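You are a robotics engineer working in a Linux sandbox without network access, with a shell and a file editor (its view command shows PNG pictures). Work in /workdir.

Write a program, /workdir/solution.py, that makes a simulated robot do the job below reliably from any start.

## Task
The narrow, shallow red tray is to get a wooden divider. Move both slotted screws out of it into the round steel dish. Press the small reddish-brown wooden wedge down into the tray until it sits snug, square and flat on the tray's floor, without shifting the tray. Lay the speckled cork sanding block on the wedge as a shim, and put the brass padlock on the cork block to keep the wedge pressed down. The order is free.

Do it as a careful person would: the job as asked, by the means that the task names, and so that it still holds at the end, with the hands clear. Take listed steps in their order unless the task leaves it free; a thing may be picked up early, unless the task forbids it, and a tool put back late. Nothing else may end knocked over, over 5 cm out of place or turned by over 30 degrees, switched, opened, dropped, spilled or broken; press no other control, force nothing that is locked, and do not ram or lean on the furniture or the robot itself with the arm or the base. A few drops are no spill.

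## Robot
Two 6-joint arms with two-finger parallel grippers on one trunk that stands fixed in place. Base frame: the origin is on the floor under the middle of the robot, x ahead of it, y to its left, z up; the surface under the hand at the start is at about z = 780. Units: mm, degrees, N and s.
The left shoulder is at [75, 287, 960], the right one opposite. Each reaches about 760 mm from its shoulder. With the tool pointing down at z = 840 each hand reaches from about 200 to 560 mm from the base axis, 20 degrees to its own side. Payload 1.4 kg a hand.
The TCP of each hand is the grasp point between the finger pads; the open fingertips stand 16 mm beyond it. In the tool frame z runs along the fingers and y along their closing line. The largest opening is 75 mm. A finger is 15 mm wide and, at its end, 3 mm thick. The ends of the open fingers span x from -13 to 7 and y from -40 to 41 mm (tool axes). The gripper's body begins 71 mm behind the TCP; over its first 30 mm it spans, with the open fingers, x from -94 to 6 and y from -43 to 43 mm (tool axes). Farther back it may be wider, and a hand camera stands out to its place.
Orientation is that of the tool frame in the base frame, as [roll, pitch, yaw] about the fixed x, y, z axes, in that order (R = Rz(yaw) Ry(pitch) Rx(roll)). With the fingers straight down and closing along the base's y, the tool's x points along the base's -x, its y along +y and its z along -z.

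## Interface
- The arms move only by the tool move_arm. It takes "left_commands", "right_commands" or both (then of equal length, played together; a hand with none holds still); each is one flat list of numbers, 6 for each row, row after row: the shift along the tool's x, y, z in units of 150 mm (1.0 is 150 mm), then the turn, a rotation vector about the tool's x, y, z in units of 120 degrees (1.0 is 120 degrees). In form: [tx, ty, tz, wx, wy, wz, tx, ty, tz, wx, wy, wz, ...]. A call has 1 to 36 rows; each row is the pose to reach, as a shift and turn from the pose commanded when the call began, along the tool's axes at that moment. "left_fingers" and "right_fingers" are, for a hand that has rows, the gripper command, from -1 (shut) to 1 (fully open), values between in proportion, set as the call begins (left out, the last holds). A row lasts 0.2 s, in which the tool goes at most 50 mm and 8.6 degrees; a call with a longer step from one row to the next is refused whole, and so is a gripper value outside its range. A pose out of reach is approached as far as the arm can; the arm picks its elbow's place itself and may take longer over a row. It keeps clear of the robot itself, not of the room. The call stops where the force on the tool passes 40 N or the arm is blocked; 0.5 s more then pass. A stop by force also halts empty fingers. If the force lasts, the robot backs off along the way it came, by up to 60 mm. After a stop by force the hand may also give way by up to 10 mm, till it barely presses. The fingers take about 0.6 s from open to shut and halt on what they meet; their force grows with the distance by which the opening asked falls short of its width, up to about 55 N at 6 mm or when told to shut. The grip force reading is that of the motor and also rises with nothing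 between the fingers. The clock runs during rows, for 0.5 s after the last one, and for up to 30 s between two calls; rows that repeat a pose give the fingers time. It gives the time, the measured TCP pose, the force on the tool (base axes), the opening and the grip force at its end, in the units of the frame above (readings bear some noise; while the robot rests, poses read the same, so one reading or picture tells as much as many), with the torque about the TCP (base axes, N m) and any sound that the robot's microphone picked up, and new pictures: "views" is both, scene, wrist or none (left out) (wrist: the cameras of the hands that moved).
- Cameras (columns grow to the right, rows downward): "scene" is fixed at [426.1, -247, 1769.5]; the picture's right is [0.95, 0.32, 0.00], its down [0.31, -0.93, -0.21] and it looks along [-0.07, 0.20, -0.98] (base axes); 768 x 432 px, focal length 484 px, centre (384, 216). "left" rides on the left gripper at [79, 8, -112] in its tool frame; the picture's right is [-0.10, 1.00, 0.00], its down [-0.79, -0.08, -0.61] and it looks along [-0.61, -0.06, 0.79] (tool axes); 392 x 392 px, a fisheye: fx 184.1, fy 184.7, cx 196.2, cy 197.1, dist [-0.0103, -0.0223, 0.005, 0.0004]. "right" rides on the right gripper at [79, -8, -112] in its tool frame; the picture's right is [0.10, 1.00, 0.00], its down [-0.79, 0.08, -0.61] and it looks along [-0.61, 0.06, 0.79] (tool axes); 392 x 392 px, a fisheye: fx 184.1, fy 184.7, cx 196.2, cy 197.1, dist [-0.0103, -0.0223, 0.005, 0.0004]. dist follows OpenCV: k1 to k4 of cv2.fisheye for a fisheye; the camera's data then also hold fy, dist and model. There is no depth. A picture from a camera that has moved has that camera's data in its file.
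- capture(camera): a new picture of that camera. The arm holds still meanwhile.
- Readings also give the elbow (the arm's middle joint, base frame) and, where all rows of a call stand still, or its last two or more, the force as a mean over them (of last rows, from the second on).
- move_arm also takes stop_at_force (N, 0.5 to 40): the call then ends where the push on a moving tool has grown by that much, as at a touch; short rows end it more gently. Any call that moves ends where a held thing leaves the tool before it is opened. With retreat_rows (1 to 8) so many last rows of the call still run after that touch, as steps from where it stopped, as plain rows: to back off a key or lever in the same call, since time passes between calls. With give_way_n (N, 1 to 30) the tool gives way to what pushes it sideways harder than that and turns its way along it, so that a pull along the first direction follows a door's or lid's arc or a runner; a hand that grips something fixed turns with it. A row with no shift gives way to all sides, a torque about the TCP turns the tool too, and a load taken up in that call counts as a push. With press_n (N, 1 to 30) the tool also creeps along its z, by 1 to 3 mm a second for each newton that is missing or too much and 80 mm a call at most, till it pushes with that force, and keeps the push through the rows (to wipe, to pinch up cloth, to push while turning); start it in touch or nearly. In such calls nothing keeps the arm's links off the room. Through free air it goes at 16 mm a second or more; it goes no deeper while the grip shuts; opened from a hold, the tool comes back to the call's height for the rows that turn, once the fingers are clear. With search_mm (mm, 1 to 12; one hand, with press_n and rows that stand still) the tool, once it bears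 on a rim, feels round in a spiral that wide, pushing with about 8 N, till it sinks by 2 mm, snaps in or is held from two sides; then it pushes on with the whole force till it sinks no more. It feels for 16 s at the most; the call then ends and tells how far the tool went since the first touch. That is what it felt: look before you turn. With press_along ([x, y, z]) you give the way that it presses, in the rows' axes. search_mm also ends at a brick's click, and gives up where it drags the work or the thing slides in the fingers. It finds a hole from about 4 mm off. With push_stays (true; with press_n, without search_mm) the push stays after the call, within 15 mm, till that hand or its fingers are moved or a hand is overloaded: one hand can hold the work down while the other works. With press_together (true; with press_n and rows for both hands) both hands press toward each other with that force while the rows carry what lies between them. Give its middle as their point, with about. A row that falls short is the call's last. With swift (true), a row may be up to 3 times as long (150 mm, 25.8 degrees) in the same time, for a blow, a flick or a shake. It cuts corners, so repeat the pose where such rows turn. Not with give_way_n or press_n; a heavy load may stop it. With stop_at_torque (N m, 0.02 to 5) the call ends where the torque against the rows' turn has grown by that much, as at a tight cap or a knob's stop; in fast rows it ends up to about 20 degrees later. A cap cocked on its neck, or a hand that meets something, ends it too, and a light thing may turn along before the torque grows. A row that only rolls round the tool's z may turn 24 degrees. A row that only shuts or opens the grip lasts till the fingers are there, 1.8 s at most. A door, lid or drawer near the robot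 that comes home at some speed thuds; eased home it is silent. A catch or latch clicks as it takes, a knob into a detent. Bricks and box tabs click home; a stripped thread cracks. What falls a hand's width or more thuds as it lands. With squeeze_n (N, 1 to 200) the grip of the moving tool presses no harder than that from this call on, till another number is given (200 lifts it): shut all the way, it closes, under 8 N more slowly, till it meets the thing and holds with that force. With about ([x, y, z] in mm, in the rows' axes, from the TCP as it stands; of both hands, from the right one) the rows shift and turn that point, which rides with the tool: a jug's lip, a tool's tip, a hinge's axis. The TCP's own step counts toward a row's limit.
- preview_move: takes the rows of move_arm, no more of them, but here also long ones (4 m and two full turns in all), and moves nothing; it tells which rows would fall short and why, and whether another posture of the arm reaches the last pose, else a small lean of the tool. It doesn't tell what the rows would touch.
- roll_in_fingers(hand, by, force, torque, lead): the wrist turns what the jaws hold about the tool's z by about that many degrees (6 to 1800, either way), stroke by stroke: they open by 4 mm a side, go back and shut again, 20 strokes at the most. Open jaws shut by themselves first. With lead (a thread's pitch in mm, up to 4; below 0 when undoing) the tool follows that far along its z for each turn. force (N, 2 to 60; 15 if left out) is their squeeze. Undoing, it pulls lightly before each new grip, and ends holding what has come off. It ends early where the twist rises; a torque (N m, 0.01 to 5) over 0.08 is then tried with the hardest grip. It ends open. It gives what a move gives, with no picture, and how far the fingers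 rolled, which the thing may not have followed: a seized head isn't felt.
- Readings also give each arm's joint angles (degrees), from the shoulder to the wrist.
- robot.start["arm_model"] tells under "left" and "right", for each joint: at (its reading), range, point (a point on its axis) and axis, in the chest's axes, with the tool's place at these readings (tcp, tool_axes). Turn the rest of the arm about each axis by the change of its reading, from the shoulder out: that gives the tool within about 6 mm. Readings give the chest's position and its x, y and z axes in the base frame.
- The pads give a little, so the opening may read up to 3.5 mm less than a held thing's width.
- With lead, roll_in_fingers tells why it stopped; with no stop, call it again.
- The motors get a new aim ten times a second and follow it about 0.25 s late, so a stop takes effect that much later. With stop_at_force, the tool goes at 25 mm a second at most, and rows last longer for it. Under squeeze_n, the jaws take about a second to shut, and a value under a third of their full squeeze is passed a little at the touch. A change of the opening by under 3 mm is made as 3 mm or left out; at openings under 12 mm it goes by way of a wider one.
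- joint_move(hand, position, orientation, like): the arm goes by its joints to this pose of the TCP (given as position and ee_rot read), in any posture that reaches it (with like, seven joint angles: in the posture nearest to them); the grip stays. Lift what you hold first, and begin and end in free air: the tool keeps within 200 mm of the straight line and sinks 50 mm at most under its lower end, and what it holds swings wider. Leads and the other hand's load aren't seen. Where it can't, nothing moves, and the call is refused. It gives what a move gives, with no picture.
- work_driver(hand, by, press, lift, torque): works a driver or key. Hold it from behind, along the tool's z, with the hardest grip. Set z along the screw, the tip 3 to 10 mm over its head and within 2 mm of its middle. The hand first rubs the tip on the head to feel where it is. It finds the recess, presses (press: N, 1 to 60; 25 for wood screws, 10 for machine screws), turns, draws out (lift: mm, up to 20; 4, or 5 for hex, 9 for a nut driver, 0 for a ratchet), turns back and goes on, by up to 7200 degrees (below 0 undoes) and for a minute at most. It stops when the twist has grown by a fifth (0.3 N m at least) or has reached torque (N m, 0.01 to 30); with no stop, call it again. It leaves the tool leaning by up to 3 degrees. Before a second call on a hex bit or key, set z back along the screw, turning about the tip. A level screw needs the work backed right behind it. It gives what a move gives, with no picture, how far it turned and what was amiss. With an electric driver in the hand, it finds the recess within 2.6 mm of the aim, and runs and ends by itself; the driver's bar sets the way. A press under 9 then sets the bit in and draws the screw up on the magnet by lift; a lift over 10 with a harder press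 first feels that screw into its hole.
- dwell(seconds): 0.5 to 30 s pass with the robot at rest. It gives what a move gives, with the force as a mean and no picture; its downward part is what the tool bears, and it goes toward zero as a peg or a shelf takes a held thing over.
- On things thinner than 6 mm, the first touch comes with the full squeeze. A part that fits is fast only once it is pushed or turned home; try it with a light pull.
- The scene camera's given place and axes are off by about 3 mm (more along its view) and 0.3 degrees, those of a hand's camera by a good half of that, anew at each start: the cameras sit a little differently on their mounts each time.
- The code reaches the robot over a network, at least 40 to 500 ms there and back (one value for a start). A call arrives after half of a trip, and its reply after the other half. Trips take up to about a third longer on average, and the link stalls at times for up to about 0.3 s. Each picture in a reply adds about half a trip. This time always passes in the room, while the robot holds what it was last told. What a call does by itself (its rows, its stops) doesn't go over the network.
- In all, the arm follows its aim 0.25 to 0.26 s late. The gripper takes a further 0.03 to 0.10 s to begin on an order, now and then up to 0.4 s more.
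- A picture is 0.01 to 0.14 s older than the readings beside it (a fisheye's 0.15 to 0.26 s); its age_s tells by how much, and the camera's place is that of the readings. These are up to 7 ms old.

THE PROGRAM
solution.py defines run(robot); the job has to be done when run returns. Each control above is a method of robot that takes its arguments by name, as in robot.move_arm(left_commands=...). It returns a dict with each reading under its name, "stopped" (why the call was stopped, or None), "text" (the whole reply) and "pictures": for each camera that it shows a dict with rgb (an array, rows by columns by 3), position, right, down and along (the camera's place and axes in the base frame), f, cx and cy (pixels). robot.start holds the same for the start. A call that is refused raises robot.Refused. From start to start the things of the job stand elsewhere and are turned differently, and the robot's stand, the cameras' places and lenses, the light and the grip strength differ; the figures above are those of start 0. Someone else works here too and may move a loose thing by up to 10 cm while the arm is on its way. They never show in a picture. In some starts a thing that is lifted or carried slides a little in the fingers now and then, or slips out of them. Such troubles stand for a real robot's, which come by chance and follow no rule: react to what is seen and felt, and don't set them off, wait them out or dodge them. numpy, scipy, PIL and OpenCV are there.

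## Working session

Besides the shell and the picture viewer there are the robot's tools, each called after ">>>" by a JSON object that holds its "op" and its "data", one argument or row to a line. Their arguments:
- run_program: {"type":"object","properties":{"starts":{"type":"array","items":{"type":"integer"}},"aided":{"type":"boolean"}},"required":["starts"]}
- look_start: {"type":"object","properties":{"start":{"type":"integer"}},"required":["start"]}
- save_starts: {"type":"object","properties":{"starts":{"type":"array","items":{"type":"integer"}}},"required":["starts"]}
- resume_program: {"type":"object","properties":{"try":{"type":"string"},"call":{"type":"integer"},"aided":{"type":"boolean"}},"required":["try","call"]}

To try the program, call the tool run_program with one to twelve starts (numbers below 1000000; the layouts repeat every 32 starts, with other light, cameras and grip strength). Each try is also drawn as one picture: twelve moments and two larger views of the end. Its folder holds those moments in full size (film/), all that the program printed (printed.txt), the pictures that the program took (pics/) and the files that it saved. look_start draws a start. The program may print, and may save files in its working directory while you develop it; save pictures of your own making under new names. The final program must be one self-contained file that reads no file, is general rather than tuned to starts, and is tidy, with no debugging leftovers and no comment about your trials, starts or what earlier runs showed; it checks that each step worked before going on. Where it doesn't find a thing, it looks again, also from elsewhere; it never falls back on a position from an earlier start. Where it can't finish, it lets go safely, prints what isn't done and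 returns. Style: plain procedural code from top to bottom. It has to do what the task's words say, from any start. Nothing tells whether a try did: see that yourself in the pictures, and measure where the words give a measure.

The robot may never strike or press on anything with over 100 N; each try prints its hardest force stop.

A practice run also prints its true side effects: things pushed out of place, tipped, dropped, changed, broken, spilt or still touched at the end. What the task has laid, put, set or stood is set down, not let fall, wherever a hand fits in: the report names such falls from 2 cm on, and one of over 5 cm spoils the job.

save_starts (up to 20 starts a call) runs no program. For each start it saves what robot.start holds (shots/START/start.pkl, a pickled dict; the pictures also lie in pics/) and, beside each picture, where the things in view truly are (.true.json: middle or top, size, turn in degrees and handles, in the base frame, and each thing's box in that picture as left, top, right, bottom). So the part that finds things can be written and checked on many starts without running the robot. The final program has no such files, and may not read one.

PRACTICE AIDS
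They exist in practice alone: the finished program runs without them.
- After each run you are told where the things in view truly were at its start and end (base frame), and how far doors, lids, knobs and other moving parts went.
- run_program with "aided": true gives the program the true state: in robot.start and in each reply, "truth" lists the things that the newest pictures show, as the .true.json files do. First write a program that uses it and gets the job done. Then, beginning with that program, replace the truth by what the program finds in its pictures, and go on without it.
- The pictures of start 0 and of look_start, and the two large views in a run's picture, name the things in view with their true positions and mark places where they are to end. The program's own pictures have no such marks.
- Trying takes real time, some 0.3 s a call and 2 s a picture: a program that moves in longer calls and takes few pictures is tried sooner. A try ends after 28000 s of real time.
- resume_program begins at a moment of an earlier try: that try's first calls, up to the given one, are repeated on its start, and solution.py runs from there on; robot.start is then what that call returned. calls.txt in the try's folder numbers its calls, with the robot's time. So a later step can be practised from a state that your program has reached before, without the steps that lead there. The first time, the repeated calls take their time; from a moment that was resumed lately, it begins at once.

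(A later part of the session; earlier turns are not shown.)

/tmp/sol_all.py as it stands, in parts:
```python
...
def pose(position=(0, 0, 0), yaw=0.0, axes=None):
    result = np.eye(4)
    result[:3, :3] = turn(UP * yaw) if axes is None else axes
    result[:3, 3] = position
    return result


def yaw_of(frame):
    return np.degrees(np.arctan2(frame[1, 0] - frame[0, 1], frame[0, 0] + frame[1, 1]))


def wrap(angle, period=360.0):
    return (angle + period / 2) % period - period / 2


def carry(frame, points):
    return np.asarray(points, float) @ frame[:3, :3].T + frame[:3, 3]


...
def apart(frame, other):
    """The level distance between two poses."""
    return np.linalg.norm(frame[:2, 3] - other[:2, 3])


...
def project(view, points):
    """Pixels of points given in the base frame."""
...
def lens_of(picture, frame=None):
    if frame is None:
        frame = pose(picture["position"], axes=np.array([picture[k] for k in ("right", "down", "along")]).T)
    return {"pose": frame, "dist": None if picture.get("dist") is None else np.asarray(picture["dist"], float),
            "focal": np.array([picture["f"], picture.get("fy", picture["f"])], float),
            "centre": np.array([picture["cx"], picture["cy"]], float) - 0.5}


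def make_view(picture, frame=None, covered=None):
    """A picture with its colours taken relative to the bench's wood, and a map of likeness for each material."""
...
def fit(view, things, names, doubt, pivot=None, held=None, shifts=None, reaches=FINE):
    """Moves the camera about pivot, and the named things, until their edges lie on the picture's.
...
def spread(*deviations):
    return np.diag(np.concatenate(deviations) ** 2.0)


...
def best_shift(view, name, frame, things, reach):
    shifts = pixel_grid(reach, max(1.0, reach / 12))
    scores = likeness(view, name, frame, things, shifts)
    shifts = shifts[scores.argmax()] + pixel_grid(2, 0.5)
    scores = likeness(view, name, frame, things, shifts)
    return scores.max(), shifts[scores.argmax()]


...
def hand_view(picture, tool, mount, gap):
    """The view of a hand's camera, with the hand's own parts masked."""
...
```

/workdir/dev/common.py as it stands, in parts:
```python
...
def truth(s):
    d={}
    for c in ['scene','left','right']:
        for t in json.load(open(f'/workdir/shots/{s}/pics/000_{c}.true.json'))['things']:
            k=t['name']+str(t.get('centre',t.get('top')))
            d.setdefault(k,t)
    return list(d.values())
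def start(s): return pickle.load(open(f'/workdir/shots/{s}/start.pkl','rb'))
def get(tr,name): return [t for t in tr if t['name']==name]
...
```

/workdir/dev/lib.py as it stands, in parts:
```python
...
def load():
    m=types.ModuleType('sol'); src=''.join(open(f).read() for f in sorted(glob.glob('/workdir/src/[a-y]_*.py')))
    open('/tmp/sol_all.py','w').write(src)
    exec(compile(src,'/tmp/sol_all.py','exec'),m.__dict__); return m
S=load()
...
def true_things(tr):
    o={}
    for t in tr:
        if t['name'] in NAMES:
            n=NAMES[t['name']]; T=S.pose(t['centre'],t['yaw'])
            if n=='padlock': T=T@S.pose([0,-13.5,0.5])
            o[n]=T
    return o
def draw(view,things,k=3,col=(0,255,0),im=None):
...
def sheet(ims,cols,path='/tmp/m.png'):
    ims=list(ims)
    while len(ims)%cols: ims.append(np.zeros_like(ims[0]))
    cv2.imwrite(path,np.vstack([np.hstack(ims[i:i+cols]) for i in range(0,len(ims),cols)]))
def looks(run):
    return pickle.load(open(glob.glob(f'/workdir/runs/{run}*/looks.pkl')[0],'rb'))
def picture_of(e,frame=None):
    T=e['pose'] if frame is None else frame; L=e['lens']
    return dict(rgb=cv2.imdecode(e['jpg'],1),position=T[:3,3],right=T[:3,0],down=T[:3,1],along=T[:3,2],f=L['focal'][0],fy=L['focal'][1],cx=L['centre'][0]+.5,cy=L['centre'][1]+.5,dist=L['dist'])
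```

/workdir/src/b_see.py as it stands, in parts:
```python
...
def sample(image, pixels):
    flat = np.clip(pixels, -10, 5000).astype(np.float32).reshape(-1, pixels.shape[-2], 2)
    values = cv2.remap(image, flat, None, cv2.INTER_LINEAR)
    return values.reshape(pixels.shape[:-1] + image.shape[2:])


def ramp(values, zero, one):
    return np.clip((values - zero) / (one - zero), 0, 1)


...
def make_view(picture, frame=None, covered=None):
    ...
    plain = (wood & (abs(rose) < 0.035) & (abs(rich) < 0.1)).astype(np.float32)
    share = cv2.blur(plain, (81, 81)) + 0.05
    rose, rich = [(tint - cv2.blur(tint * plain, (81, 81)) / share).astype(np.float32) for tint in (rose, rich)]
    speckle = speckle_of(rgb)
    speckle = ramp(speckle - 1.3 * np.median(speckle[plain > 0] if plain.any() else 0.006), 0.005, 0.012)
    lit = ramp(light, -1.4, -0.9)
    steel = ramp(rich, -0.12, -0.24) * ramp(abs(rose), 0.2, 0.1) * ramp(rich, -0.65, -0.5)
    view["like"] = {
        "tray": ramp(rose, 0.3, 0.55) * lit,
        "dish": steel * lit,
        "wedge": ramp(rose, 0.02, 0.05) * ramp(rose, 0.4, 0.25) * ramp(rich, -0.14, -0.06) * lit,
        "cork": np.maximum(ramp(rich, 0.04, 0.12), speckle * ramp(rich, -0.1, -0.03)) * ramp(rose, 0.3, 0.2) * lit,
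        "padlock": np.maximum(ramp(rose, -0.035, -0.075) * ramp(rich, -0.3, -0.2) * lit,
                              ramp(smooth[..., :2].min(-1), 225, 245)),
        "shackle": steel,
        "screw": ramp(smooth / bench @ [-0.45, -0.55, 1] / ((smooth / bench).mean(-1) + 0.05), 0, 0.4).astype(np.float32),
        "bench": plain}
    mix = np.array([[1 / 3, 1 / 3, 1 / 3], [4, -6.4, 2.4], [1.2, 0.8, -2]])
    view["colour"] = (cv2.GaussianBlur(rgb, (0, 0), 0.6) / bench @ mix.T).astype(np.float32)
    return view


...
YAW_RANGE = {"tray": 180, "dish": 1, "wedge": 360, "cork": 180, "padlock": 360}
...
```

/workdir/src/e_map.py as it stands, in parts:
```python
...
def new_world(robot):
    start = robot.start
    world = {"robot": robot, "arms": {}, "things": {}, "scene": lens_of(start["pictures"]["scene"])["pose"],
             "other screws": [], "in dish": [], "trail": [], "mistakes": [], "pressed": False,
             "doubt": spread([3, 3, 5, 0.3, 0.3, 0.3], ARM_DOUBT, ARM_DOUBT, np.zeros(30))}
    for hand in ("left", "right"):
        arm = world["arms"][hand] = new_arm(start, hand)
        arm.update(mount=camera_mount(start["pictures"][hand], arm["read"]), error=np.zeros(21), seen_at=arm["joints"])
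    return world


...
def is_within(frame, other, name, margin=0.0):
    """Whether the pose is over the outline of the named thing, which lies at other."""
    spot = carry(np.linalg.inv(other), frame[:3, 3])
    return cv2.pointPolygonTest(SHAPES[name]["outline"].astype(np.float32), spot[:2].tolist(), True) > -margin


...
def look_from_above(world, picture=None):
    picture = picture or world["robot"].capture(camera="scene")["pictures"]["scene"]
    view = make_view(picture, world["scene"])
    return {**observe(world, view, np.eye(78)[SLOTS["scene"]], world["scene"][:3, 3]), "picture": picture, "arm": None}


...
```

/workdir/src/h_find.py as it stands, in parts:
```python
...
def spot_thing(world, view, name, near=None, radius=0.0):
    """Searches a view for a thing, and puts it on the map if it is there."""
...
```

>>> {"op": "run_program", "data": {
  "starts": [4,11,5,6,7,8,9,10],
  "aided": true
}}

```text
start 4: the program ran to its end; ended at 306 s after 109 calls; force stops 0; side effects: none; picture: runs/013_start4/film.png
truly, at the start (base frame, mm): steel dish middle [578.0, 251.0, 790.0], turned 179.0 degrees; wood offcut middle [458.0, -61.0, 789.0], turned 154.0 degrees; screw tray top [625.0, 14.0, 784.0], turned 163.0 degrees; sanding block middle [625.0, -156.0, 795.0], turned 27.0 degrees; padlock middle [458.0, 254.0, 787.0], turned -73.0 degrees; stay nut middle [557.0, 251.0, 788.0], turned 179.0 degrees; stay nut middle [588.0, 232.0, 788.0], turned -156.0 degrees; stay nut middle [589.0, 269.0, 788.0], turned -131.0 degrees; red screw tray middle [625.0, 14.0, 786.0], turned 163.0 degrees; middle bench drawer middle [540.0, 160.0, 650.0], slid to 0.0 (shut 0.0, open 328.0)
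truly, at the end (base frame, mm): steel dish middle [578.0, 251.0, 790.0], turned 179.0 degrees; wood offcut middle [624.0, 14.0, 793.0], turned 74.0 degrees; screw tray top [626.0, 13.0, 784.0], turned 163.0 degrees; sanding block middle [624.0, 14.0, 817.0], turned 28.0 degrees; padlock middle [633.0, 13.0, 839.0], turned -107.0 degrees; stay nut middle [557.0, 251.0, 788.0], turned 179.0 degrees; stay nut middle [589.0, 269.0, 788.0], turned -131.0 degrees; stay nut middle [588.0, 232.0, 788.0], turned -156.0 degrees; narrow cupboard door middle [355.0, -808.0, 748.0], turned to 86.0 degrees (shut 0.0, open 88.0); right bench drawer middle [540.0, -334.0, 650.0], slid to 0.0 (shut 0.0, open 328.0)
truly, parts that move: middle bench drawer slides from 0 (shut) to 328 (open) mm: 0 at the start, 0 to 0 on the way, 0 at the end; narrow cupboard door turns from 0 (shut) to 88 (open) degrees: 86 at the start, 86 to 86 on the way, 86 at the end; near latch rod of the blue locker door slides from 0 (shut) to 16 (open) mm: 0 at the start, 0 to 0 on the way, 0 at the end; right bench drawer slides from 0 (shut) to 328 (open) mm: 0 at the start, 0 to 0 on the way, 0 at the end; latch spindle of the blue locker door turns from 0 (shut) to 60 (open) degrees: 0 at the start, 0 to 0 on the way, 0 at the end; left bench drawer slides from 0 (shut) to 328 (open) mm: 0 at the start, 0 to 0 on the way, 0 at the end
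screws 2 pressed True [np.True_, True, True]
calls 109 t 305.5

start 11: the program ran to its end; ended at 245 s after 86 calls; force stops 0; side effects: none; picture: runs/013_start11/film.png
truly, at the start (base frame, mm): steel dish middle [647.0, 168.0, 790.0], turned 5.0 degrees; wood offcut middle [496.0, -21.0, 789.0], turned -53.0 degrees; screw tray top [598.0, 19.0, 784.0], turned -105.0 degrees; sanding block middle [519.0, -193.0, 795.0], turned 4.0 degrees; padlock middle [538.0, 212.0, 787.0], turned -5.0 degrees; red screw tray middle [598.0, 19.0, 786.0], turned -105.0 degrees; stay nut middle [635.0, 185.0, 788.0], turned 30.0 degrees; stay nut middle [638.0, 149.0, 788.0], turned 55.0 degrees; stay nut middle [668.0, 169.0, 788.0], turned 5.0 degrees
truly, at the end (base frame, mm): steel dish middle [647.0, 168.0, 790.0], turned 5.0 degrees; wood offcut middle [600.0, 18.0, 793.0], turned -15.0 degrees; screw tray top [599.0, 19.0, 784.0], turned -105.0 degrees; sanding block middle [601.0, 21.0, 817.0], turned 30.0 degrees; padlock middle [591.0, 24.0, 839.0], turned 76.0 degrees
truly, parts that move: middle bench drawer slides from 0 (shut) to 328 (open) mm: 0 at the start, 0 to 0 on the way, 0 at the end; near latch rod of the blue locker door slides from 0 (shut) to 16 (open) mm: 0 at the start, 0 to 0 on the way, 0 at the end; right bench drawer slides from 0 (shut) to 328 (open) mm: 0 at the start, 0 to 0 on the way, 0 at the end; latch spindle of the blue locker door turns from 0 (shut) to 60 (open) degrees: 0 at the start, 0 to 0 on the way, 0 at the end; left bench drawer slides from 0 (shut) to 328 (open) mm: 0 at the start, 0 to 0 on the way, 0 at the end
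screws 2 pressed True [np.True_, True, True]
calls 86 t 244.8

start 5: the program ran to its end; ended at 202 s after 75 calls; force stops 0; side effects: none; picture: runs/013_start5/film.png
truly, at the start (base frame, mm): slotted screw middle [535.0, -135.0, 791.0], turned -143.0 degrees; steel dish middle [483.0, 117.0, 790.0], turned 10.0 degrees; slotted screw middle [499.0, -162.0, 791.0], turned -143.0 degrees; wood offcut middle [515.0, -4.0, 789.0], turned -11.0 degrees; screw tray top [519.0, -147.0, 784.0], turned -143.0 degrees; sanding block middle [404.0, -281.0, 795.0], turned 7.0 degrees; padlock middle [322.0, -10.0, 787.0], turned 88.0 degrees; red screw tray middle [519.0, -147.0, 786.0], turned -143.0 degrees; stay nut middle [476.0, 97.0, 788.0], turned 60.0 degrees; stay nut middle [469.0, 133.0, 788.0], turned 35.0 degrees; stay nut middle [504.0, 121.0, 788.0], turned 10.0 degrees; middle bench drawer middle [440.0, 60.0, 650.0], slid to 0.0 (shut 0.0, open 328.0); hardwood block middle [640.0, -385.0, 805.0], turned -177.0 degrees; right bench drawer middle [440.0, -434.0, 650.0], slid to 0.0 (shut 0.0, open 328.0); punch middle [660.0, -485.0, 791.0], turned -3.0 degrees
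truly, at the end (base frame, mm): slotted screw middle [485.0, 118.0, 791.0], turned -115.0 degrees; steel dish middle [483.0, 117.0, 790.0], turned 10.0 degrees; wood offcut middle [516.0, -147.0, 793.0], turned -53.0 degrees; screw tray top [519.0, -147.0, 784.0], turned -143.0 degrees; sanding block middle [516.0, -148.0, 817.0], turned 38.0 degrees; padlock middle [508.0, -153.0, 839.0], turned 128.0 degrees; right bench drawer middle [440.0, -434.0, 650.0], slid to 0.0 (shut 0.0, open 328.0); left bench drawer middle [441.0, 553.0, 650.0], slid to 0.0 (shut 0.0, open 328.0); punch middle [660.0, -485.0, 791.0], turned -3.0 degrees; stay nut middle [469.0, 133.0, 788.0], turned 35.0 degrees; hardwood block middle [640.0, -385.0, 805.0], turned -177.0 degrees; red screw tray middle [519.0, -147.0, 786.0], turned -143.0 degrees; stay nut middle [504.0, 121.0, 788.0], turned 10.0 degrees
truly, parts that move: middle bench drawer slides from 0 (shut) to 328 (open) mm: 0 at the start, 0 to 0 on the way, 0 at the end; right bench drawer slides from 0 (shut) to 328 (open) mm: 0 at the start, 0 to 0 on the way, 0 at the end; left bench drawer slides from 0 (shut) to 328 (open) mm: 0 at the start, 0 to 0 on the way, 0 at the end; near latch rod of the blue locker door slides from 0 (shut) to 16 (open) mm: 0 at the start, 0 to 0 on the way, 0 at the end; latch spindle of the blue locker door turns from 0 (shut) to 60 (open) degrees: 0 at the start, 0 to 0 on the way, 0 at the end
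screws 2 pressed True [np.True_, True, True]
calls 75 t 201.6

start 6: the program ran to its end; ended at 204 s after 79 calls; force stops 0; side effects: none; picture: runs/013_start6/film.png
truly, at the start (base frame, mm): slotted screw middle [512.0, -66.0, 791.0], turned -5.0 degrees; steel dish middle [532.0, 65.0, 790.0], turned -6.0 degrees; slotted screw middle [557.0, -70.0, 791.0], turned -5.0 degrees; wood offcut middle [417.0, 5.0, 789.0], turned -94.0 degrees; screw tray top [532.0, -68.0, 784.0], turned -5.0 degrees; sanding block middle [496.0, -217.0, 795.0], turned -74.0 degrees; padlock middle [381.0, 92.0, 787.0], turned 40.0 degrees; stay nut middle [523.0, 84.0, 788.0], turned 19.0 degrees; stay nut middle [520.0, 48.0, 788.0], turned 44.0 degrees; stay nut middle [553.0, 62.0, 788.0], turned -6.0 degrees; red screw tray middle [532.0, -68.0, 786.0], turned -5.0 degrees; middle bench drawer middle [440.0, 60.0, 650.0], slid to 0.0 (shut 0.0, open 328.0); near latch rod of the blue locker door middle [662.0, 262.0, 793.0], slid to 0.0 (shut 0.0, open 16.0)
truly, at the end (base frame, mm): slotted screw middle [503.0, 50.0, 787.0], turned 73.0 degrees; steel dish middle [532.0, 65.0, 790.0], turned -6.0 degrees; slotted screw middle [530.0, 64.0, 791.0], turned 10.0 degrees; wood offcut middle [527.0, -68.0, 793.0], turned -95.0 degrees; screw tray top [532.0, -68.0, 784.0], turned -5.0 degrees; sanding block middle [530.0, -69.0, 817.0], turned -6.0 degrees; padlock middle [536.0, -65.0, 839.0], turned -65.0 degrees; right bench drawer middle [440.0, -434.0, 650.0], slid to 0.0 (shut 0.0, open 328.0); left bench drawer middle [441.0, 553.0, 650.0], slid to 0.0 (shut 0.0, open 328.0); punch middle [660.0, -485.0, 791.0], turned -3.0 degrees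; hardwood block middle [640.0, -385.0, 805.0], turned -177.0 degrees
truly, parts that move: middle bench drawer slides from 0 (shut) to 328 (open) mm: 0 at the start, 0 to 0 on the way, 0 at the end; near latch rod of the blue locker door slides from 0 (shut) to 16 (open) mm: 0 at the start, 0 to 0 on the way, 0 at the end; left bench drawer slides from 0 (shut) to 328 (open) mm: 0 at the start, 0 to 0 on the way, 0 at the end; right bench drawer slides from 0 (shut) to 328 (open) mm: 0 at the start, 0 to 0 on the way, 0 at the end
screws 2 pressed True [np.True_, True, True]
calls 79 t 203.7

start 7: the program ran to its end; ended at 256 s after 90 calls; force stops 0; side effects: none; picture: runs/013_start7/film.png
truly, at the start (base frame, mm): slotted screw middle [500.0, -105.0, 791.0], turned 150.0 degrees; steel dish middle [414.0, 57.0, 790.0], turned -173.0 degrees; slotted screw middle [461.0, -83.0, 791.0], turned 150.0 degrees; wood offcut middle [358.0, -201.0, 789.0], turned 164.0 degrees; screw tray top [483.0, -95.0, 784.0], turned 150.0 degrees; sanding block middle [398.0, -317.0, 795.0], turned 49.0 degrees; padlock middle [263.0, -119.0, 787.0], turned 2.0 degrees; stay nut middle [393.0, 54.0, 788.0], turned -173.0 degrees; stay nut middle [427.0, 40.0, 788.0], turned -148.0 degrees; stay nut middle [422.0, 76.0, 788.0], turned -123.0 degrees; red screw tray middle [483.0, -95.0, 786.0], turned 150.0 degrees; middle bench drawer middle [390.0, 10.0, 650.0], slid to 0.0 (shut 0.0, open 328.0); hardwood block middle [590.0, -435.0, 805.0], turned -177.0 degrees; near latch rod of the blue locker door middle [612.0, 212.0, 793.0], slid to 0.0 (shut 0.0, open 16.0); right bench drawer middle [390.0, -483.0, 650.0], slid to 0.0 (shut 0.0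, open 328.0)
truly, at the end (base frame, mm): slotted screw middle [392.0, 34.0, 787.0], turned -50.0 degrees; steel dish middle [414.0, 57.0, 790.0], turned -173.0 degrees; slotted screw middle [413.0, 50.0, 787.0], turned 148.0 degrees; wood offcut middle [482.0, -96.0, 793.0], turned 60.0 degrees; screw tray top [483.0, -95.0, 784.0], turned 150.0 degrees; sanding block middle [481.0, -95.0, 817.0], turned 60.0 degrees; padlock middle [486.0, -85.0, 839.0], turned -29.0 degrees; right bench drawer middle [390.0, -483.0, 650.0], slid to 0.0 (shut 0.0, open 328.0); hardwood block middle [590.0, -435.0, 805.0], turned -177.0 degrees; left bench drawer middle [391.0, 503.0, 650.0], slid to 0.0 (shut 0.0, open 328.0); punch middle [610.0, -535.0, 791.0], turned -3.0 degrees; stay nut middle [422.0, 76.0, 788.0], turned -123.0 degrees; blue lock cover middle [660.0, 525.0, 798.0], turned -88.0 degrees
truly, parts that move: middle bench drawer slides from 0 (shut) to 328 (open) mm: 0 at the start, 0 to 0 on the way, 0 at the end; near latch rod of the blue locker door slides from 0 (shut) to 16 (open) mm: 0 at the start, 0 to 0 on the way, 0 at the end; right bench drawer slides from 0 (shut) to 328 (open) mm: 0 at the start, 0 to 0 on the way, 0 at the end; left bench drawer slides from 0 (shut) to 328 (open) mm: 0 at the start, 0 to 0 on the way, 0 at the end; latch spindle of the blue locker door turns from 0 (shut) to 60 (open) degrees: 0 at the start, 0 to 0 on the way, 0 at the end
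screws 2 pressed True [np.True_, True, True]
calls 90 t 255.6

start 8: the program ran to its end; ended at 203 s after 78 calls; force stops 0; side effects: none; picture: runs/013_start8/film.png
truly, at the start (base frame, mm): slotted screw middle [530.0, -170.0, 791.0], turned -136.0 degrees; steel dish middle [501.0, 62.0, 790.0], turned 5.0 degrees; slotted screw middle [498.0, -202.0, 791.0], turned -136.0 degrees; wood offcut middle [396.0, -67.0, 789.0], turned -102.0 degrees; screw tray top [516.0, -184.0, 784.0], turned -136.0 degrees; sanding block middle [490.0, -325.0, 795.0], turned -20.0 degrees; padlock middle [391.0, 93.0, 787.0], turned 139.0 degrees; red screw tray middle [516.0, -184.0, 786.0], turned -136.0 degrees; stay nut middle [492.0, 43.0, 788.0], turned 55.0 degrees; stay nut middle [489.0, 79.0, 788.0], turned 30.0 degrees; stay nut middle [522.0, 64.0, 788.0], turned 5.0 degrees; middle bench drawer middle [440.0, 10.0, 650.0], slid to 0.0 (shut 0.0, open 328.0); hardwood block middle [640.0, -435.0, 805.0], turned -177.0 degrees; right bench drawer middle [440.0, -484.0, 650.0], slid to 0.0 (shut 0.0, open 328.0)
truly, at the end (base frame, mm): slotted screw middle [506.0, 66.0, 791.0], turned -106.0 degrees; steel dish middle [501.0, 62.0, 790.0], turned 5.0 degrees; slotted screw middle [477.0, 35.0, 792.0], turned -25.0 degrees; wood offcut middle [515.0, -185.0, 793.0], turned -45.0 degrees; screw tray top [516.0, -184.0, 784.0], turned -136.0 degrees; sanding block middle [516.0, -184.0, 817.0], turned 44.0 degrees; padlock middle [508.0, -192.0, 839.0], turned 135.0 degrees; right bench drawer middle [440.0, -484.0, 650.0], slid to 0.0 (shut 0.0, open 328.0); left bench drawer middle [441.0, 503.0, 650.0], slid to 0.0 (shut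 0.0, open 328.0); red screw tray middle [516.0, -184.0, 786.0], turned -136.0 degrees; hardwood block middle [640.0, -435.0, 805.0], turned -177.0 degrees; punch middle [660.0, -535.0, 791.0], turned -3.0 degrees
truly, parts that move: middle bench drawer slides from 0 (shut) to 328 (open) mm: 0 at the start, 0 to 0 on the way, 0 at the end; right bench drawer slides from 0 (shut) to 328 (open) mm: 0 at the start, 0 to 0 on the way, 0 at the end; left bench drawer slides from 0 (shut) to 328 (open) mm: 0 at the start, 0 to 0 on the way, 0 at the end; near latch rod of the blue locker door slides from 0 (shut) to 16 (open) mm: 0 at the start, 0 to 0 on the way, 0 at the end
screws 2 pressed True [np.True_, True, True]
calls 78 t 203.3

start 9: the program ran to its end; ended at 219 s after 73 calls; force stops 0; side effects: none; picture: runs/013_start9/film.png
truly, at the start (base frame, mm): steel dish middle [530.0, 148.0, 790.0], turned 10.0 degrees; wood offcut middle [387.0, -79.0, 789.0], turned 73.0 degrees; screw tray top [502.0, -58.0, 784.0], turned -18.0 degrees; sanding block middle [402.0, -198.0, 795.0], turned -125.0 degrees; padlock middle [415.0, 121.0, 787.0], turned 65.0 degrees; stay nut middle [516.0, 164.0, 788.0], turned 35.0 degrees; stay nut middle [523.0, 128.0, 788.0], turned 60.0 degrees; red screw tray middle [502.0, -58.0, 786.0], turned -18.0 degrees; stay nut middle [551.0, 151.0, 788.0], turned 10.0 degrees; middle bench drawer middle [440.0, 110.0, 650.0], slid to 0.0 (shut 0.0, open 328.0); hardwood block middle [640.0, -335.0, 805.0], turned -177.0 degrees; right bench drawer middle [440.0, -384.0, 650.0], slid to 0.0 (shut 0.0, open 328.0)
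truly, at the end (base frame, mm): steel dish middle [530.0, 148.0, 790.0], turned 10.0 degrees; wood offcut middle [500.0, -60.0, 793.0], turned 73.0 degrees; screw tray top [502.0, -58.0, 784.0], turned -18.0 degrees; sanding block middle [502.0, -56.0, 817.0], turned -108.0 degrees; padlock middle [415.0, 121.0, 787.0], turned 65.0 degrees; right bench drawer middle [440.0, -384.0, 650.0], slid to 0.0 (shut 0.0, open 328.0); punch middle [660.0, -435.0, 791.0], turned -3.0 degrees; left bench drawer middle [441.0, 603.0, 650.0], slid to 0.0 (shut 0.0, open 328.0); hardwood block middle [640.0, -335.0, 805.0], turned -177.0 degrees; stay nut middle [516.0, 164.0, 788.0], turned 35.0 degrees
truly, parts that move: middle bench drawer slides from 0 (shut) to 328 (open) mm: 0 at the start, 0 to 0 on the way, 0 at the end; right bench drawer slides from 0 (shut) to 328 (open) mm: 0 at the start, 0 to 0 on the way, 0 at the end; left bench drawer slides from 0 (shut) to 328 (open) mm: 0 at the start, 0 to 0 on the way, 0 at the end; near latch rod of the blue locker door slides from 0 (shut) to 16 (open) mm: 0 at the start, 0 to 0 on the way, 0 at the end; latch spindle of the blue locker door turns from 0 (shut) to 60 (open) degrees: 0 at the start, 0 to 0 on the way, 0 at the end
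Stopped: the padlock can't be gripped where it lies
screws 2 pressed True [np.True_, True, np.False_]
calls 73 t 217.8

start 10: the program ran to its end; ended at 209 s after 80 calls; force stops 0; side effects: none; picture: runs/013_start10/film.png
truly, at the start (base frame, mm): slotted screw middle [452.0, -92.0, 791.0], turned -10.0 degrees; steel dish middle [433.0, 39.0, 790.0], turned -78.0 degrees; slotted screw middle [497.0, -100.0, 791.0], turned -10.0 degrees; wood offcut middle [455.0, -203.0, 789.0], turned -55.0 degrees; screw tray top [472.0, -95.0, 784.0], turned -10.0 degrees; sanding block middle [342.0, -295.0, 795.0], turned -64.0 degrees; padlock middle [294.0, -33.0, 787.0], turned 180.0 degrees; stay nut middle [413.0, 45.0, 788.0], turned -28.0 degrees; stay nut middle [437.0, 18.0, 788.0], turned -78.0 degrees; stay nut middle [449.0, 53.0, 788.0], turned -53.0 degrees; red screw tray middle [472.0, -95.0, 786.0], turned -10.0 degrees; middle bench drawer middle [390.0, 10.0, 650.0], slid to 0.0 (shut 0.0, open 328.0); hardwood block middle [590.0, -435.0, 805.0], turned -177.0 degrees; right bench drawer middle [390.0, -483.0, 650.0], slid to 0.0 (shut 0.0, open 328.0); near latch rod of the blue locker door middle [612.0, 212.0, 793.0], slid to 0.0 (shut 0.0, open 16.0); punch middle [610.0, -535.0, 791.0], turned -3.0 degrees
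truly, at the end (base frame, mm): slotted screw middle [434.0, 40.0, 791.0], turned -41.0 degrees; steel dish middle [433.0, 39.0, 790.0], turned -78.0 degrees; slotted screw middle [412.0, 15.0, 787.0], turned -4.0 degrees; wood offcut middle [463.0, -93.0, 793.0], turned -101.0 degrees; screw tray top [472.0, -95.0, 784.0], turned -10.0 degrees; sanding block middle [466.0, -92.0, 817.0], turned 79.0 degrees; padlock middle [456.0, -92.0, 839.0], turned 80.0 degrees; right bench drawer middle [390.0, -483.0, 650.0], slid to 0.0 (shut 0.0, open 328.0); left bench drawer middle [391.0, 503.0, 650.0], slid to 0.0 (shut 0.0, open 328.0); hardwood block middle [590.0, -435.0, 805.0], turned -177.0 degrees; punch middle [610.0, -535.0, 791.0], turned -3.0 degrees; blue lock cover middle [660.0, 525.0, 798.0], turned -88.0 degrees
truly, parts that move: middle bench drawer slides from 0 (shut) to 328 (open) mm: 0 at the start, 0 to 0 on the way, 0 at the end; right bench drawer slides from 0 (shut) to 328 (open) mm: 0 at the start, 0 to 0 on the way, 0 at the end; near latch rod of the blue locker door slides from 0 (shut) to 16 (open) mm: 0 at the start, 0 to 0 on the way, 0 at the end; left bench drawer slides from 0 (shut) to 328 (open) mm: 0 at the start, 0 to 0 on the way, 0 at the end
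screws 2 pressed True [np.True_, True, True]
calls 80 t 208.8
```

```bash
cd /workdir/dev; cat > sm <<'EOF'
#!/bin/bash
# one-line summary of each start of a run
for d in /workdir/runs/$1_start*; do echo -n "${d##*_start}: "; awk '/OUTCOME/{gsub(/[{}:,\x27]/,""); o=$5" "$7; if($7=="placed") printf "%s ", substr($5,1,3); else printf "[%s %s@%s] ", substr($5,1,3),$7,$1} /PLAN/{if($NF!="None") printf "(via) "} /STOPPED/{printf "STOP@%s ",$1} /SOUND/{printf "SOUND@%s ",$1} /Error/{printf "ERROR "} END{print ""}' $d/log.txt; done
EOF
chmod +x sm; ./sm 012; ./sm 013; W=150 ./lg 013_start9 'PLAN|spot|CHECK' | tail -12; for s in 10 6; do W=150 ./lg 013_start$s 'PRESS|put wedge|PLACED wed'; done
```

```text
1: [scr lost@8] scr scr wed STOP@55 [cor lost@60] cor pad 
11: [scr lost@8] [scr lost@13] [scr lost@18] scr [scr lost@35] [scr lost@40] [scr lost@46] [scr lost@51] scr wed STOP@82 cor pad pad 
15: scr scr wed cor pad 
2: [scr lost@8] scr scr (via) wed wed STOP@67 cor pad 
26: scr scr wed cor (via) pad pad 
4: [scr lost@8] [scr lost@13] [scr lost@18] [scr lost@23] [scr lost@28] [scr lost@33] [scr lost@38] [scr moved@42] [scr lost@49] scr (via) wed [wed moved@81] wed STOP@101 cor pad 
10: scr [scr lost@19] scr wed cor pad 
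11: scr scr wed cor [pad moved@68] pad 
4: scr scr (via) wed wed cor [pad moved@91] pad 
5: scr scr wed [cor moved@48] cor pad 
6: scr scr wed [cor moved@52] cor pad 
7: scr [scr lost@18] [scr lost@22] [scr lost@25] [scr lost@29] scr wed cor pad 
8: scr scr wed cor [pad moved@62] pad 
9: scr scr wed [cor moved@55] cor (via) 
55 CHECK {name: cork, miss: ([-51. , -203.1, -22. , 0. , 0. , -1.])}
55 PLAN cork 1.4 [441.7 -264.9 795.] yaw 55.9 right lean 18 cant 0 62 None
70 CHECK {name: wedge, miss: ([-2. , -1.5, -0.7, 0.1, -1.9, -0.2])}
70 CHECK {name: cork, miss: ([2. , 1.9, 0.3, -0.5, -0. , -0.1])}
73 spot padlock 0.51 [785. 332.6 787.5] yaw -0.2
73 CHECK {name: wedge, miss: ([-1.9, -1.6, -0.7, 0.1, -1.9, 0.])}
73 CHECK {name: cork, miss: ([1.8, 2.3, 0.3, -0.4, 0.3, 0.1])}
73 CHECK {name: padlock, miss: ([292.7, 398.2, -52. , 0. , -0. , 2.2])}
73 PLAN none padlock [784.9 332.3 787.5] yaw -0.3
73 CHECK {name: wedge, miss: ([-1.9, -1.6, -0.7, 0.1, -1.9, 0.])}
73 CHECK {name: cork, miss: ([1.8, 2.3, 0.3, -0.4, 0.3, 0.1])}
73 CHECK {name: padlock, miss: ([292.7, 398.2, -52. , 0. , -0. , 2.2])}
37 miss put wedge 25 [1.2 2.2 -0.2 0.2 -0.5 0.1] elbow 45
37 miss put wedge 12 [1.2 2.2 12.8 0.2 -0.5 0.1] elbow 45
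38 miss put wedge 12 [-0.6 1.4 -0.8 -0.1 -0.2 0.1] elbow 47
39 miss put wedge down [-0.1 1.3 1.1 0. -0.2 0.] elbow 47
40 miss put wedge down [-0.5 0.4 -1.7 -0.2 0.1 -0.2] elbow 47
43 PLACED wedge [464.2 -96.7 792.6] yaw -100.8 tilt 0.6 [tray, dish, cork, wedge]
47 PRESS 5 [459.4 -99.7 819.6] lean 9 [1.1 1.4 5.]
48 PRESS 11 [459.1 -100.5 818.1] lean 9 [0.7 0.9 10.3]
49 PRESS 1 [459. -99.9 821.] lean 9 [-4.4 -1.8 0.]
51 PRESS 0 [457.9 -100.1 859.6] lean 9 [-0.1 -0.1 -2.8] [472. -95. 786.] yaw -10.0
35 miss put wedge 25 [3.1 -3.8 -0.1 0.2 -0.7 -0.1] elbow 42
35 miss put wedge 12 [3.1 -3.8 12.9 0.2 -0.7 -0.1] elbow 42
36 miss put wedge 12 [0.4 0.3 -3.9 -0.3 -0.1 -0.1] elbow 42
37 miss put wedge 12 [-0.4 0.7 -0.9 -0. 0. 0.2] elbow 42
38 miss put wedge down [-0.1 0.7 3.6 0.1 -0.2 0.1] elbow 43
39 miss put wedge down [-2.4 -1.2 -2.9 -0.1 0.4 -0.1] elbow 44
42 PLACED wedge [537.9 -69.9 792.4] yaw -94.1 tilt 0.3 [tray, dish, cork, wedge]
46 PRESS 5 [531.7 -73.8 819.3] lean 24 [-0.9 -0.6 5.2]
47 PRESS 11 [531. -74.5 818.] lean 23 [-2.7 -1.1 10.5]
48 PRESS 1 [532.6 -73.4 820.5] lean 24 [-1.9 -1.3 0.5]
50 PRESS 0 [531. -73.9 859.3] lean 24 [-0.6 -0.6 -2.5] [532. -68. 786.] yaw -5.0
```

```bash
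cd /workdir/dev; W=200 ./lg 013_start10 'look|fit' 36 44; W=150 ./lg 013_start9 'spot' | head; W=140 ./lg 013_start7 'PLAN|screw |miss' 15 23;  W=140 ./lg 013_start10 'PLAN|screw |miss|look' 15 19
```

```text
36 fit chi 4 [0. -0.3 -0.3 -0.2 0.1 -0.] tra0.75/29 dis0.96/24 wed0.96/27
36 look 31 r [456.3 -207.2 823.9] gap 44.9 F [0.6 0.2 -3.] tra[-6.7 -1.2 0.1 -0.6] dis[0. -4.4 -0. 0.] wed[0.1 -3.7 0.7 0.3]
37 fit chi 7 [0.4 1.2 -1.3 0.1 -0.3 0.] tra0.55/33 dis0.94/17 cor0.76/15 wed0.96/27
37 look 32 r [467. -95.9 834.1] gap 44.9 F [-2.6 -1.6 1.] tra[-6.9 -1.9 0. -0.3] dis[0.2 -4. 0. -0.4] cor[0.5 -4. -0. 0.1] wed[2.5 -3.5 -2.2 0.8]
38 fit chi 2 [0.2 0.3 -0.2 -0. -0.1 -0.1] tra0.63/34 dis0.93/15 cor0.72/14 wed1.00/27
38 look 33 r [465.2 -96.9 820.5] gap 44.9 F [-0.3 0.7 1.4] tra[-6.9 -2. 0. -0.3] dis[0.1 -4. -0. 0.2] cor[0.7 -3.9 -0. 0.1] wed[2.6 -3.4 -1.8 0.8]
39 fit chi 1 [0.2 -0.2 -0.3 -0. -0.1 -0.1] tra0.57/33 dis0.93/14 cor0.79/12 wed1.00/27
39 look 34 r [465.7 -97.3 810.2] gap 44.9 F [-0.5 0.1 1.3] tra[-6.9 -1.9 0. -0.3] dis[0.1 -4. -0. -0.4] cor[0.8 -3.8 -0. 0.1] wed[2. -3.6 -1.9 0.7]
40 fit chi 1 [0.3 0.1 -0.1 0. -0.1 -0.1] tra0.58/35 dis0.93/14 cor0.80/12 wed1.00/19
40 look 35 r [465.3 -98.2 807.3] gap 44.9 F [-4.8 -1.1 1.6] tra[-6.9 -2. 0. -0.2] dis[0. -4.1 -0. -0.1] cor[0.8 -3.8 -0. 0.1] wed[2.6 -3.6 -2.7 0.5]
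42 fit chi 2 [0.5 0.1 -0.6 -0. 0. 0.1] tra0.58/37 dis0.93/15 cor0.75/15 wed1.00/30
42 look 36 r [467.3 -97.6 829.7] gap 51.9 F [0.8 0.2 -2.6] tra[-6.2 -2. 0. -0.2] dis[0.9 -3.9 0. 0.4] cor[1.6 -3.6 -0. 0.2] wed[2.2 -3.7 -0.1 0.5]
43 fit chi 3 [-0.1 0.1 -0.5 0.1 0.1 0.1] tra0.74/50 dis0.89/19 cor0.84/19 wed0.98/41
43 look 37 r [466.5 -97.6 852.6] gap 74.9 F [0.8 -0. -2.3] tra[-6.3 -2.2 0.1 -0.5] dis[0.8 -3.8 -0. -0.4] cor[1.7 -3.5 -0. 0.2] wed[2.2 -3.7 -0.5 0.2]
44 fit chi 3 [-0.2 -0.3 1.1 0.1 0.3 -0.] tra0.78/45 dis1.00/17 wed0.90/41 pad0.89/12
44 look 38 r [462. -99.4 862.3] gap 74.9 F [7.1 2.7 -0.3] tra[-6.4 -2. 0. -0.5] dis[0.7 -4. -0. 0.4] wed[2.1 -3.7 -0.5 0.4] pad[0. -3.3 -0. -0.1]
3 spot tray 1.00 [491.5 -54.4 786.] yaw 162.0
3 spot dish 1.00 [520.7 150.7 790.] yaw 0.0
3 spot cork 0.80 [391.2 -193.8 795.] yaw 56.5
3 spot wedge 0.88 [376.7 -76.8 789.] yaw 74.8
3 spot padlock 0.50 False
54 spot cork 0.50 [442.8 -263.4 795.] yaw 55.9
73 spot padlock 0.51 [785. 332.6 787.5] yaw -0.2
15 PLACED screw False [tray, dish]
16 PLAN screw 2.9 [454.5 -72.2 787.4] yaw -45.0 tilt 77.0 right lean 0 cant 0 10 None
17 screw 0.11 [455.2 -73.3 787.4]
19 PLAN screw 2.9 [454.1 -72.2 787.4] yaw -45.0 tilt 77.0 right lean 0 cant 0 10 None
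20 screw 0.93 [454.5 -73.1 787.4]
20 miss take screw 60 [-0.3 2. -1. -0. 0.2 0.1] elbow 46
20 screw 0.93 [454.5 -73.1 787.4]
20 miss take screw 16 [-0.3 2. 43. -0. 0.2 0.1] elbow 46
21 screw 0.36 [454.4 -72.5 787.4]
23 PLAN screw 2.9 [455.2 -72.7 787.4] yaw -45.0 tilt 77.0 right lean 0 cant 0 10 None
15 look 13 r [430.1 33.2 864.4] gap 74.9 F [0.4 0.3 -2.2] tra[-6.4 -1.2 0. -0.2] dis[1.4 -2.6 0. 0.5]
15 PLACED screw False [tray, dish]
16 look 14 r [463.8 -97.2 870.9] gap 74.9 F [2. 1.1 -1.2] tra[-6.7 -1.8 0. -0.6] dis[0.7 -3.7 -0. -0.4] wed[0.3 -4.3 0. -0.3] pad[-0.8 -3.2 
16 PLAN screw 1.0 [496.9 -103.6 790.5] yaw 0.0 right lean 10 cant 0 10 None
17 look 15 r [495.3 -104.4 868.3] gap 74.9 F [-6.2 -2. -0.6] tra[-6.2 -1.8 0. -0.5] dis[0.5 -3.9 -0. -0.] wed[0. -4.1 -0. -0.3] pad[-1. -3. 
17 screw 0.93 [496.3 -103.8 790.5]
17 miss take screw 60 [0.8 1.1 -0.6 -0.1 -0.2 -0.] elbow 44
17 screw 0.93 [496.3 -103.8 790.5]
17 miss take screw 16 [0.8 1.1 43.4 -0.1 -0.2 -0.] elbow 44
18 look 16 r [492.3 -106.5 821.4] gap 33.9 F [0.3 0.6 1.] tra[-6.2 -1.4 0.1 -0.7] dis[0.5 -4. -0. 0.1] wed[-0. -4.1 -0. -0.4] pad[-0.9 -3. 0
18 screw -0.00 [496. -116.2 790.5]
19 look 17 r [491.6 -106.2 875.6] gap 28.1 F [-1.8 -0.9 -2.6] tra[-5.9 -1.4 0. -0.6] dis[0.3 -4.1 -0. -0.1] wed[0. -4. -0. -0.4] pad[-1. -2.
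```

```bash
cd /workdir/dev; W=150 ./lg 013_start10 'look|fit|spot tray' 3 6 | grep -v "^3 fit" ; python - <<'EOF'
from lib import *
ims=[]
for run,calls in (('013_start10',(4,16,18)),('013_start7',(16,17,21))):
    for e in looks(run):
        if e['n'] in calls:
            p=picture_of(e); v=S.lens_of(p); v['rgb']=p['rgb']; P=e['things']['tray'][:3,3]
            k=2.6; im=draw(v,{'tray':e['things']['tray']},k); c=(S.project(v,P)*k).astype(int); c=np.clip(c,215,800)
            im=im[c[1]-180:c[1]+180,c[0]-215:c[0]+215].copy()
            cv2.putText(im,str(e['n']),(2,14),0,.5,(0,255,255),1); ims.append(im)
sheet(ims,3)
EOF
```

```text
3 spot tray 0.87 [470. -94. 786.] yaw 169.6
4 fit chi 17 [4. -1.6 1.5 -3.8 -0.4 2.9] tra0.77/50 dis1.00/18 wed0.94/40 pad0.67/10
4 look 4 r [466.5 -95.4 869.9] gap 74.9 F [-7. -3.8 -0.7] tra[-7. 1.1 0. -0.9] dis[2.7 -1.2 -0. -0.4] wed[0.9 -0.9 -0. -0.4] pad[0.8 0.2 -0. -2.4]
5 fit chi 7 [1. -0. 1. 0. -0.6 0.4] tra0.63/46 dis1.00/14 wed0.74/40 pad0.94/24
5 look 5 r [455.5 -93.3 868.8] gap 74.9 F [-1.3 -1.3 0.7] tra[-6.9 0.1 0. -0.8] dis[2.4 -2.6 -0. -0.3] wed[0.7 -2.2 -0. -0.3] pad[0.5 -1. 0. -2.1]
6 fit chi 4 [-0.5 -0. -0.2 -0.2 -0.1 0.1] tra0.66/40 wed0.96/39 pad0.93/24
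6 look 6 r [452.9 -92.8 824.3] gap 28.5 F [0.5 -0.5 1.6] tra[-6.6 0.1 0. -0.7] wed[0.2 -2.3 -0. -0.4] pad[0.2 -1. 0. -1.7]
```

View /tmp/m.png

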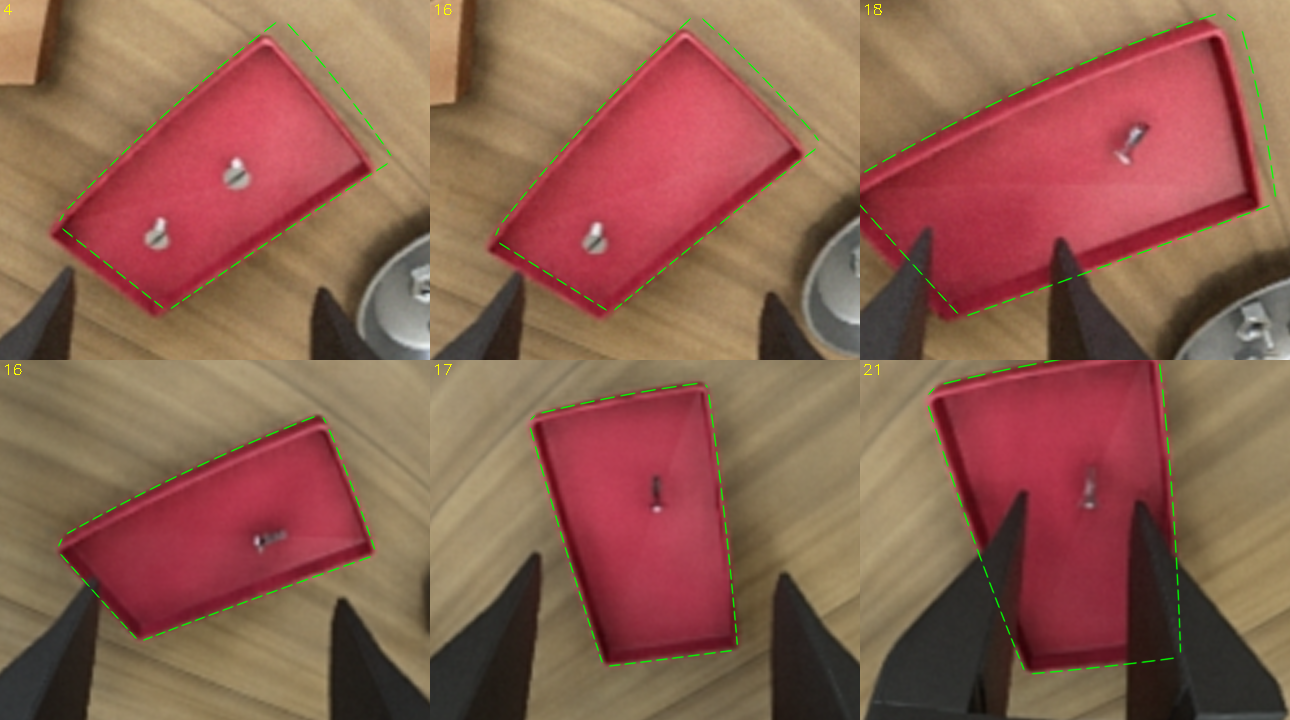

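```bash
cd /workdir/dev; cat > t_scr.py <<'EOF'
from lib import *
import os
def dataset(runs):
    D=[]
    for d in sorted(sum([glob.glob(f'/workdir/runs/{r}_start*') for r in runs],[])):
        r=os.path.basename(d)
        if not os.path.exists(d+'/looks.pkl'): continue
        for e in pickle.load(open(d+'/looks.pkl','rb')):
            tr=e['truth'] or []; tt=true_things(tr)
            if 'tray' not in e['seen'] or 'tray' not in tt or e['held']: continue
            sc=[t for t in tr if t['name']=='slotted screw' and S.is_within(S.pose(t['centre']),tt['tray'],'tray')]
            if not sc or e['tool'][2,3]>930 or S.apart(e['tool'],tt['tray'])>110: continue
            p=picture_of(e); v=S.hand_view(p,e['pose']@np.linalg.inv(e['mount']),e['mount'],e['gap'])
            T=e['seen']['tray']
            sco,sh=S.best_shift(v,'tray',T,{},14)
            T=S.fit(v,{'tray':T},['tray'],S.spread(np.zeros(6),8*S.FLAT),shifts={'tray':sh},reaches=S.COARSE)['things']['tray']
            if abs(S.wrap(S.yaw_of(T)-S.yaw_of(tt['tray'])))>90: T=T@S.pose(yaw=180)
            M=T@np.linalg.inv(tt['tray'])
            D.append(dict(run=r,n=e['n'],pic=p,e={k:e[k] for k in ('pose','mount','gap','tool','things')},tray=T,screws=[(S.carry(M,t['centre']),t['tilt'],t['yaw']) for t in sc]))
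    return D
if __name__=='__main__':
    D=dataset(sys.argv[1:]); pickle.dump(D,open('/tmp/scr.pkl','wb')); print(len(D), sum(len(d['screws']) for d in D), sum(s[1]>30 for d in D for s in d['screws']))
    print(sorted({(d['run'],round(s[1]),round(s[2]),round(s[0][2])) for d in D for s in d['screws'] if s[1]>30}))
EOF
python t_scr.py 011 012 013; cd ..; python - <<'EOF'
import sys; sys.path.insert(0,'dev')
from lib import *
ims=[]
for s in (10,9):
    p=start(s)['pictures']['scene']; v=S.make_view(p); tt=true_things(truth(s,'scene')) if False else None
    tr=json.load(open(f'/workdir/shots/{s}/pics/000_scene.true.json')); tr=tr if isinstance(tr,list) else tr['things']; tt=true_things(tr)
    n='tray' if s==10 else 'padlock'; c=S.project(v,tt[n][:3,3]).astype(int)
    for im in (v['rgb'][:,:,::-1].astype(np.uint8),np.repeat((v['like'][n]*255).astype(np.uint8)[...,None],3,2)):
        ims.append(cv2.resize(im[c[1]-35:c[1]+35,c[0]-45:c[0]+45],None,fx=3.5,fy=3.5,interpolation=cv2.INTER_CUBIC))
sheet(ims,4)
EOF
```

```text
258 387 24
[('013_start10', 78, -46, 787), ('013_start7', 78, -156, 787)]
```

View /tmp/m.png

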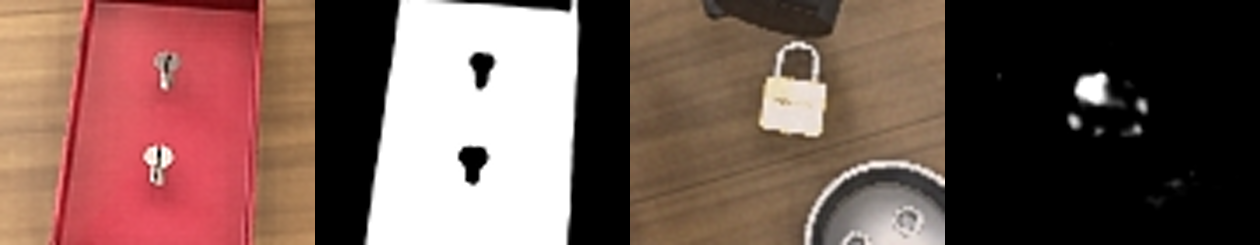

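```bash
cd /workdir/dev; cat > t_scene.py <<'EOF'
from lib import *
import os
from multiprocessing import Pool
S.trace=lambda *a,**k: SC.append(k.get('score')) if a[1]=='spot' else None
SC=[]
def one(s):
    st=start(s); p=st['pictures']['scene']
    tr=json.load(open(f'/workdir/shots/{s}/pics/000_scene.true.json')); tr=tr if isinstance(tr,list) else tr['things']; tt=true_things(tr)
    w=S.new_world(types.SimpleNamespace(start=st)); view=S.look_from_above(w,p); out={}
    for n in S.THINGS:
        S.spot_thing(w,view,n); out[n]=[SC[-1]]
    off=np.median([(w['things'][n]-tt[n])[:2,3] for n in tt if n in w['things']],0)
    for n in S.THINGS:
        if n not in tt: out[n]+=['hid' if n not in w['things'] else 'FALSE?',0]
        elif n not in w['things']: out[n]+=['MISS',0]
        else: out[n]+=[np.linalg.norm((w['things'][n]-tt[n])[:2,3]-off),abs(S.wrap(S.yaw_of(w['things'][n])-S.yaw_of(tt[n]),S.YAW_RANGE[n]))]
    return s,out
if __name__=='__main__':
    ss=[int(a) for a in sys.argv[1:]] or sorted(int(os.path.basename(d)) for d in glob.glob('/workdir/shots/*'))
    R=Pool(2).map(one,ss)
    for n in S.THINGS:
        ok=[o[n][0] for s,o in R if not isinstance(o[n][1],str) and o[n][1]<4 and o[n][2]<6]
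        print(n,len(ok),'scores',np.percentile(ok,[0,10,50]),'bad:',[(s,round(o[n][0],2),o[n][1] if isinstance(o[n][1],str) else round(o[n][1]),round(o[n][2])) for s,o in R if isinstance(o[n][1],str) or o[n][1]>=4 or o[n][2]>=6])
EOF
export OMP_NUM_THREADS=1 OPENBLAS_NUM_THREADS=1; time python t_scene.py 2>&1 | sed 's/np.float64//g;s/np.float32//g'; cd ..; python - <<'EOF'
def sub(f, a, b, n=1):
    s=open(f).read(); assert s.count(a)==n, (f, a, s.count(a)); open(f,'w').write(s.replace(a,b))
sub('src/b_see.py','"tray": ramp(rose, 0.3, 0.55) * lit,','"tray": ramp(rose, 0.3, 0.55) * ramp(light, -2, -1.6),')
sub('src/b_see.py','''                              ramp(smooth[..., :2].min(-1), 225, 245)),''','''                              np.maximum(ramp(smooth[..., :2].min(-1), 225, 245), ramp(light, 0.45, 0.6))),''')
EOF
cd dev; python t_scene.py 2>&1 | sed 's/np.float64//g;s/np.float32//g'
```

```text
tray 28 scores [0.8  0.85 0.99] bad: [(6, (0.9), 9, 0), (10, (0.83), 8, 0), (21, (0.9), 12, 0), (22, (0.79), 14, 0)]
dish 29 scores [0.99 1.   1.  ] bad: [(7, (0.96), 5, 0), (18, (0.92), 6, 0), (31, (1.0), 4, 0)]
cork 25 scores [0.51 0.53 0.64] bad: [(2, (0.71), 11, 3), (7, (0.62), 4, 1), (17, (0.51), 12, 1), (18, 0.5, 'MISS', 0), (22, 0.5, 'MISS', 0), (27, 0.5, 'MISS', 0), (28, (0.59), 10, 1)]
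wedge 32 scores [0.65 0.77 0.87] bad: []
padlock 31 scores [0.65 0.8  0.88] bad: [(0, 0.5, 'MISS', 0)]
tray 32 scores [0.94 0.98 1.  ] bad: []
dish 28 scores [0.99 1.   1.  ] bad: [(7, (1.0), 5, 0), (18, (0.96), 6, 0), (22, (0.99), 5, 0), (31, (1.0), 4, 0)]
cork 27 scores [0.51 0.54 0.64] bad: [(2, (0.71), 11, 3), (17, (0.51), 12, 1), (18, 0.5, 'MISS', 0), (27, 0.5, 'MISS', 0), (28, (0.59), 10, 1)]
wedge 32 scores [0.65 0.77 0.87] bad: []
padlock 31 scores [0.7  0.81 0.9 ] bad: [(31, (0.88), 2, 7)]
real	0m23.566s
user	0m45.175s
sys	0m0.948s
```

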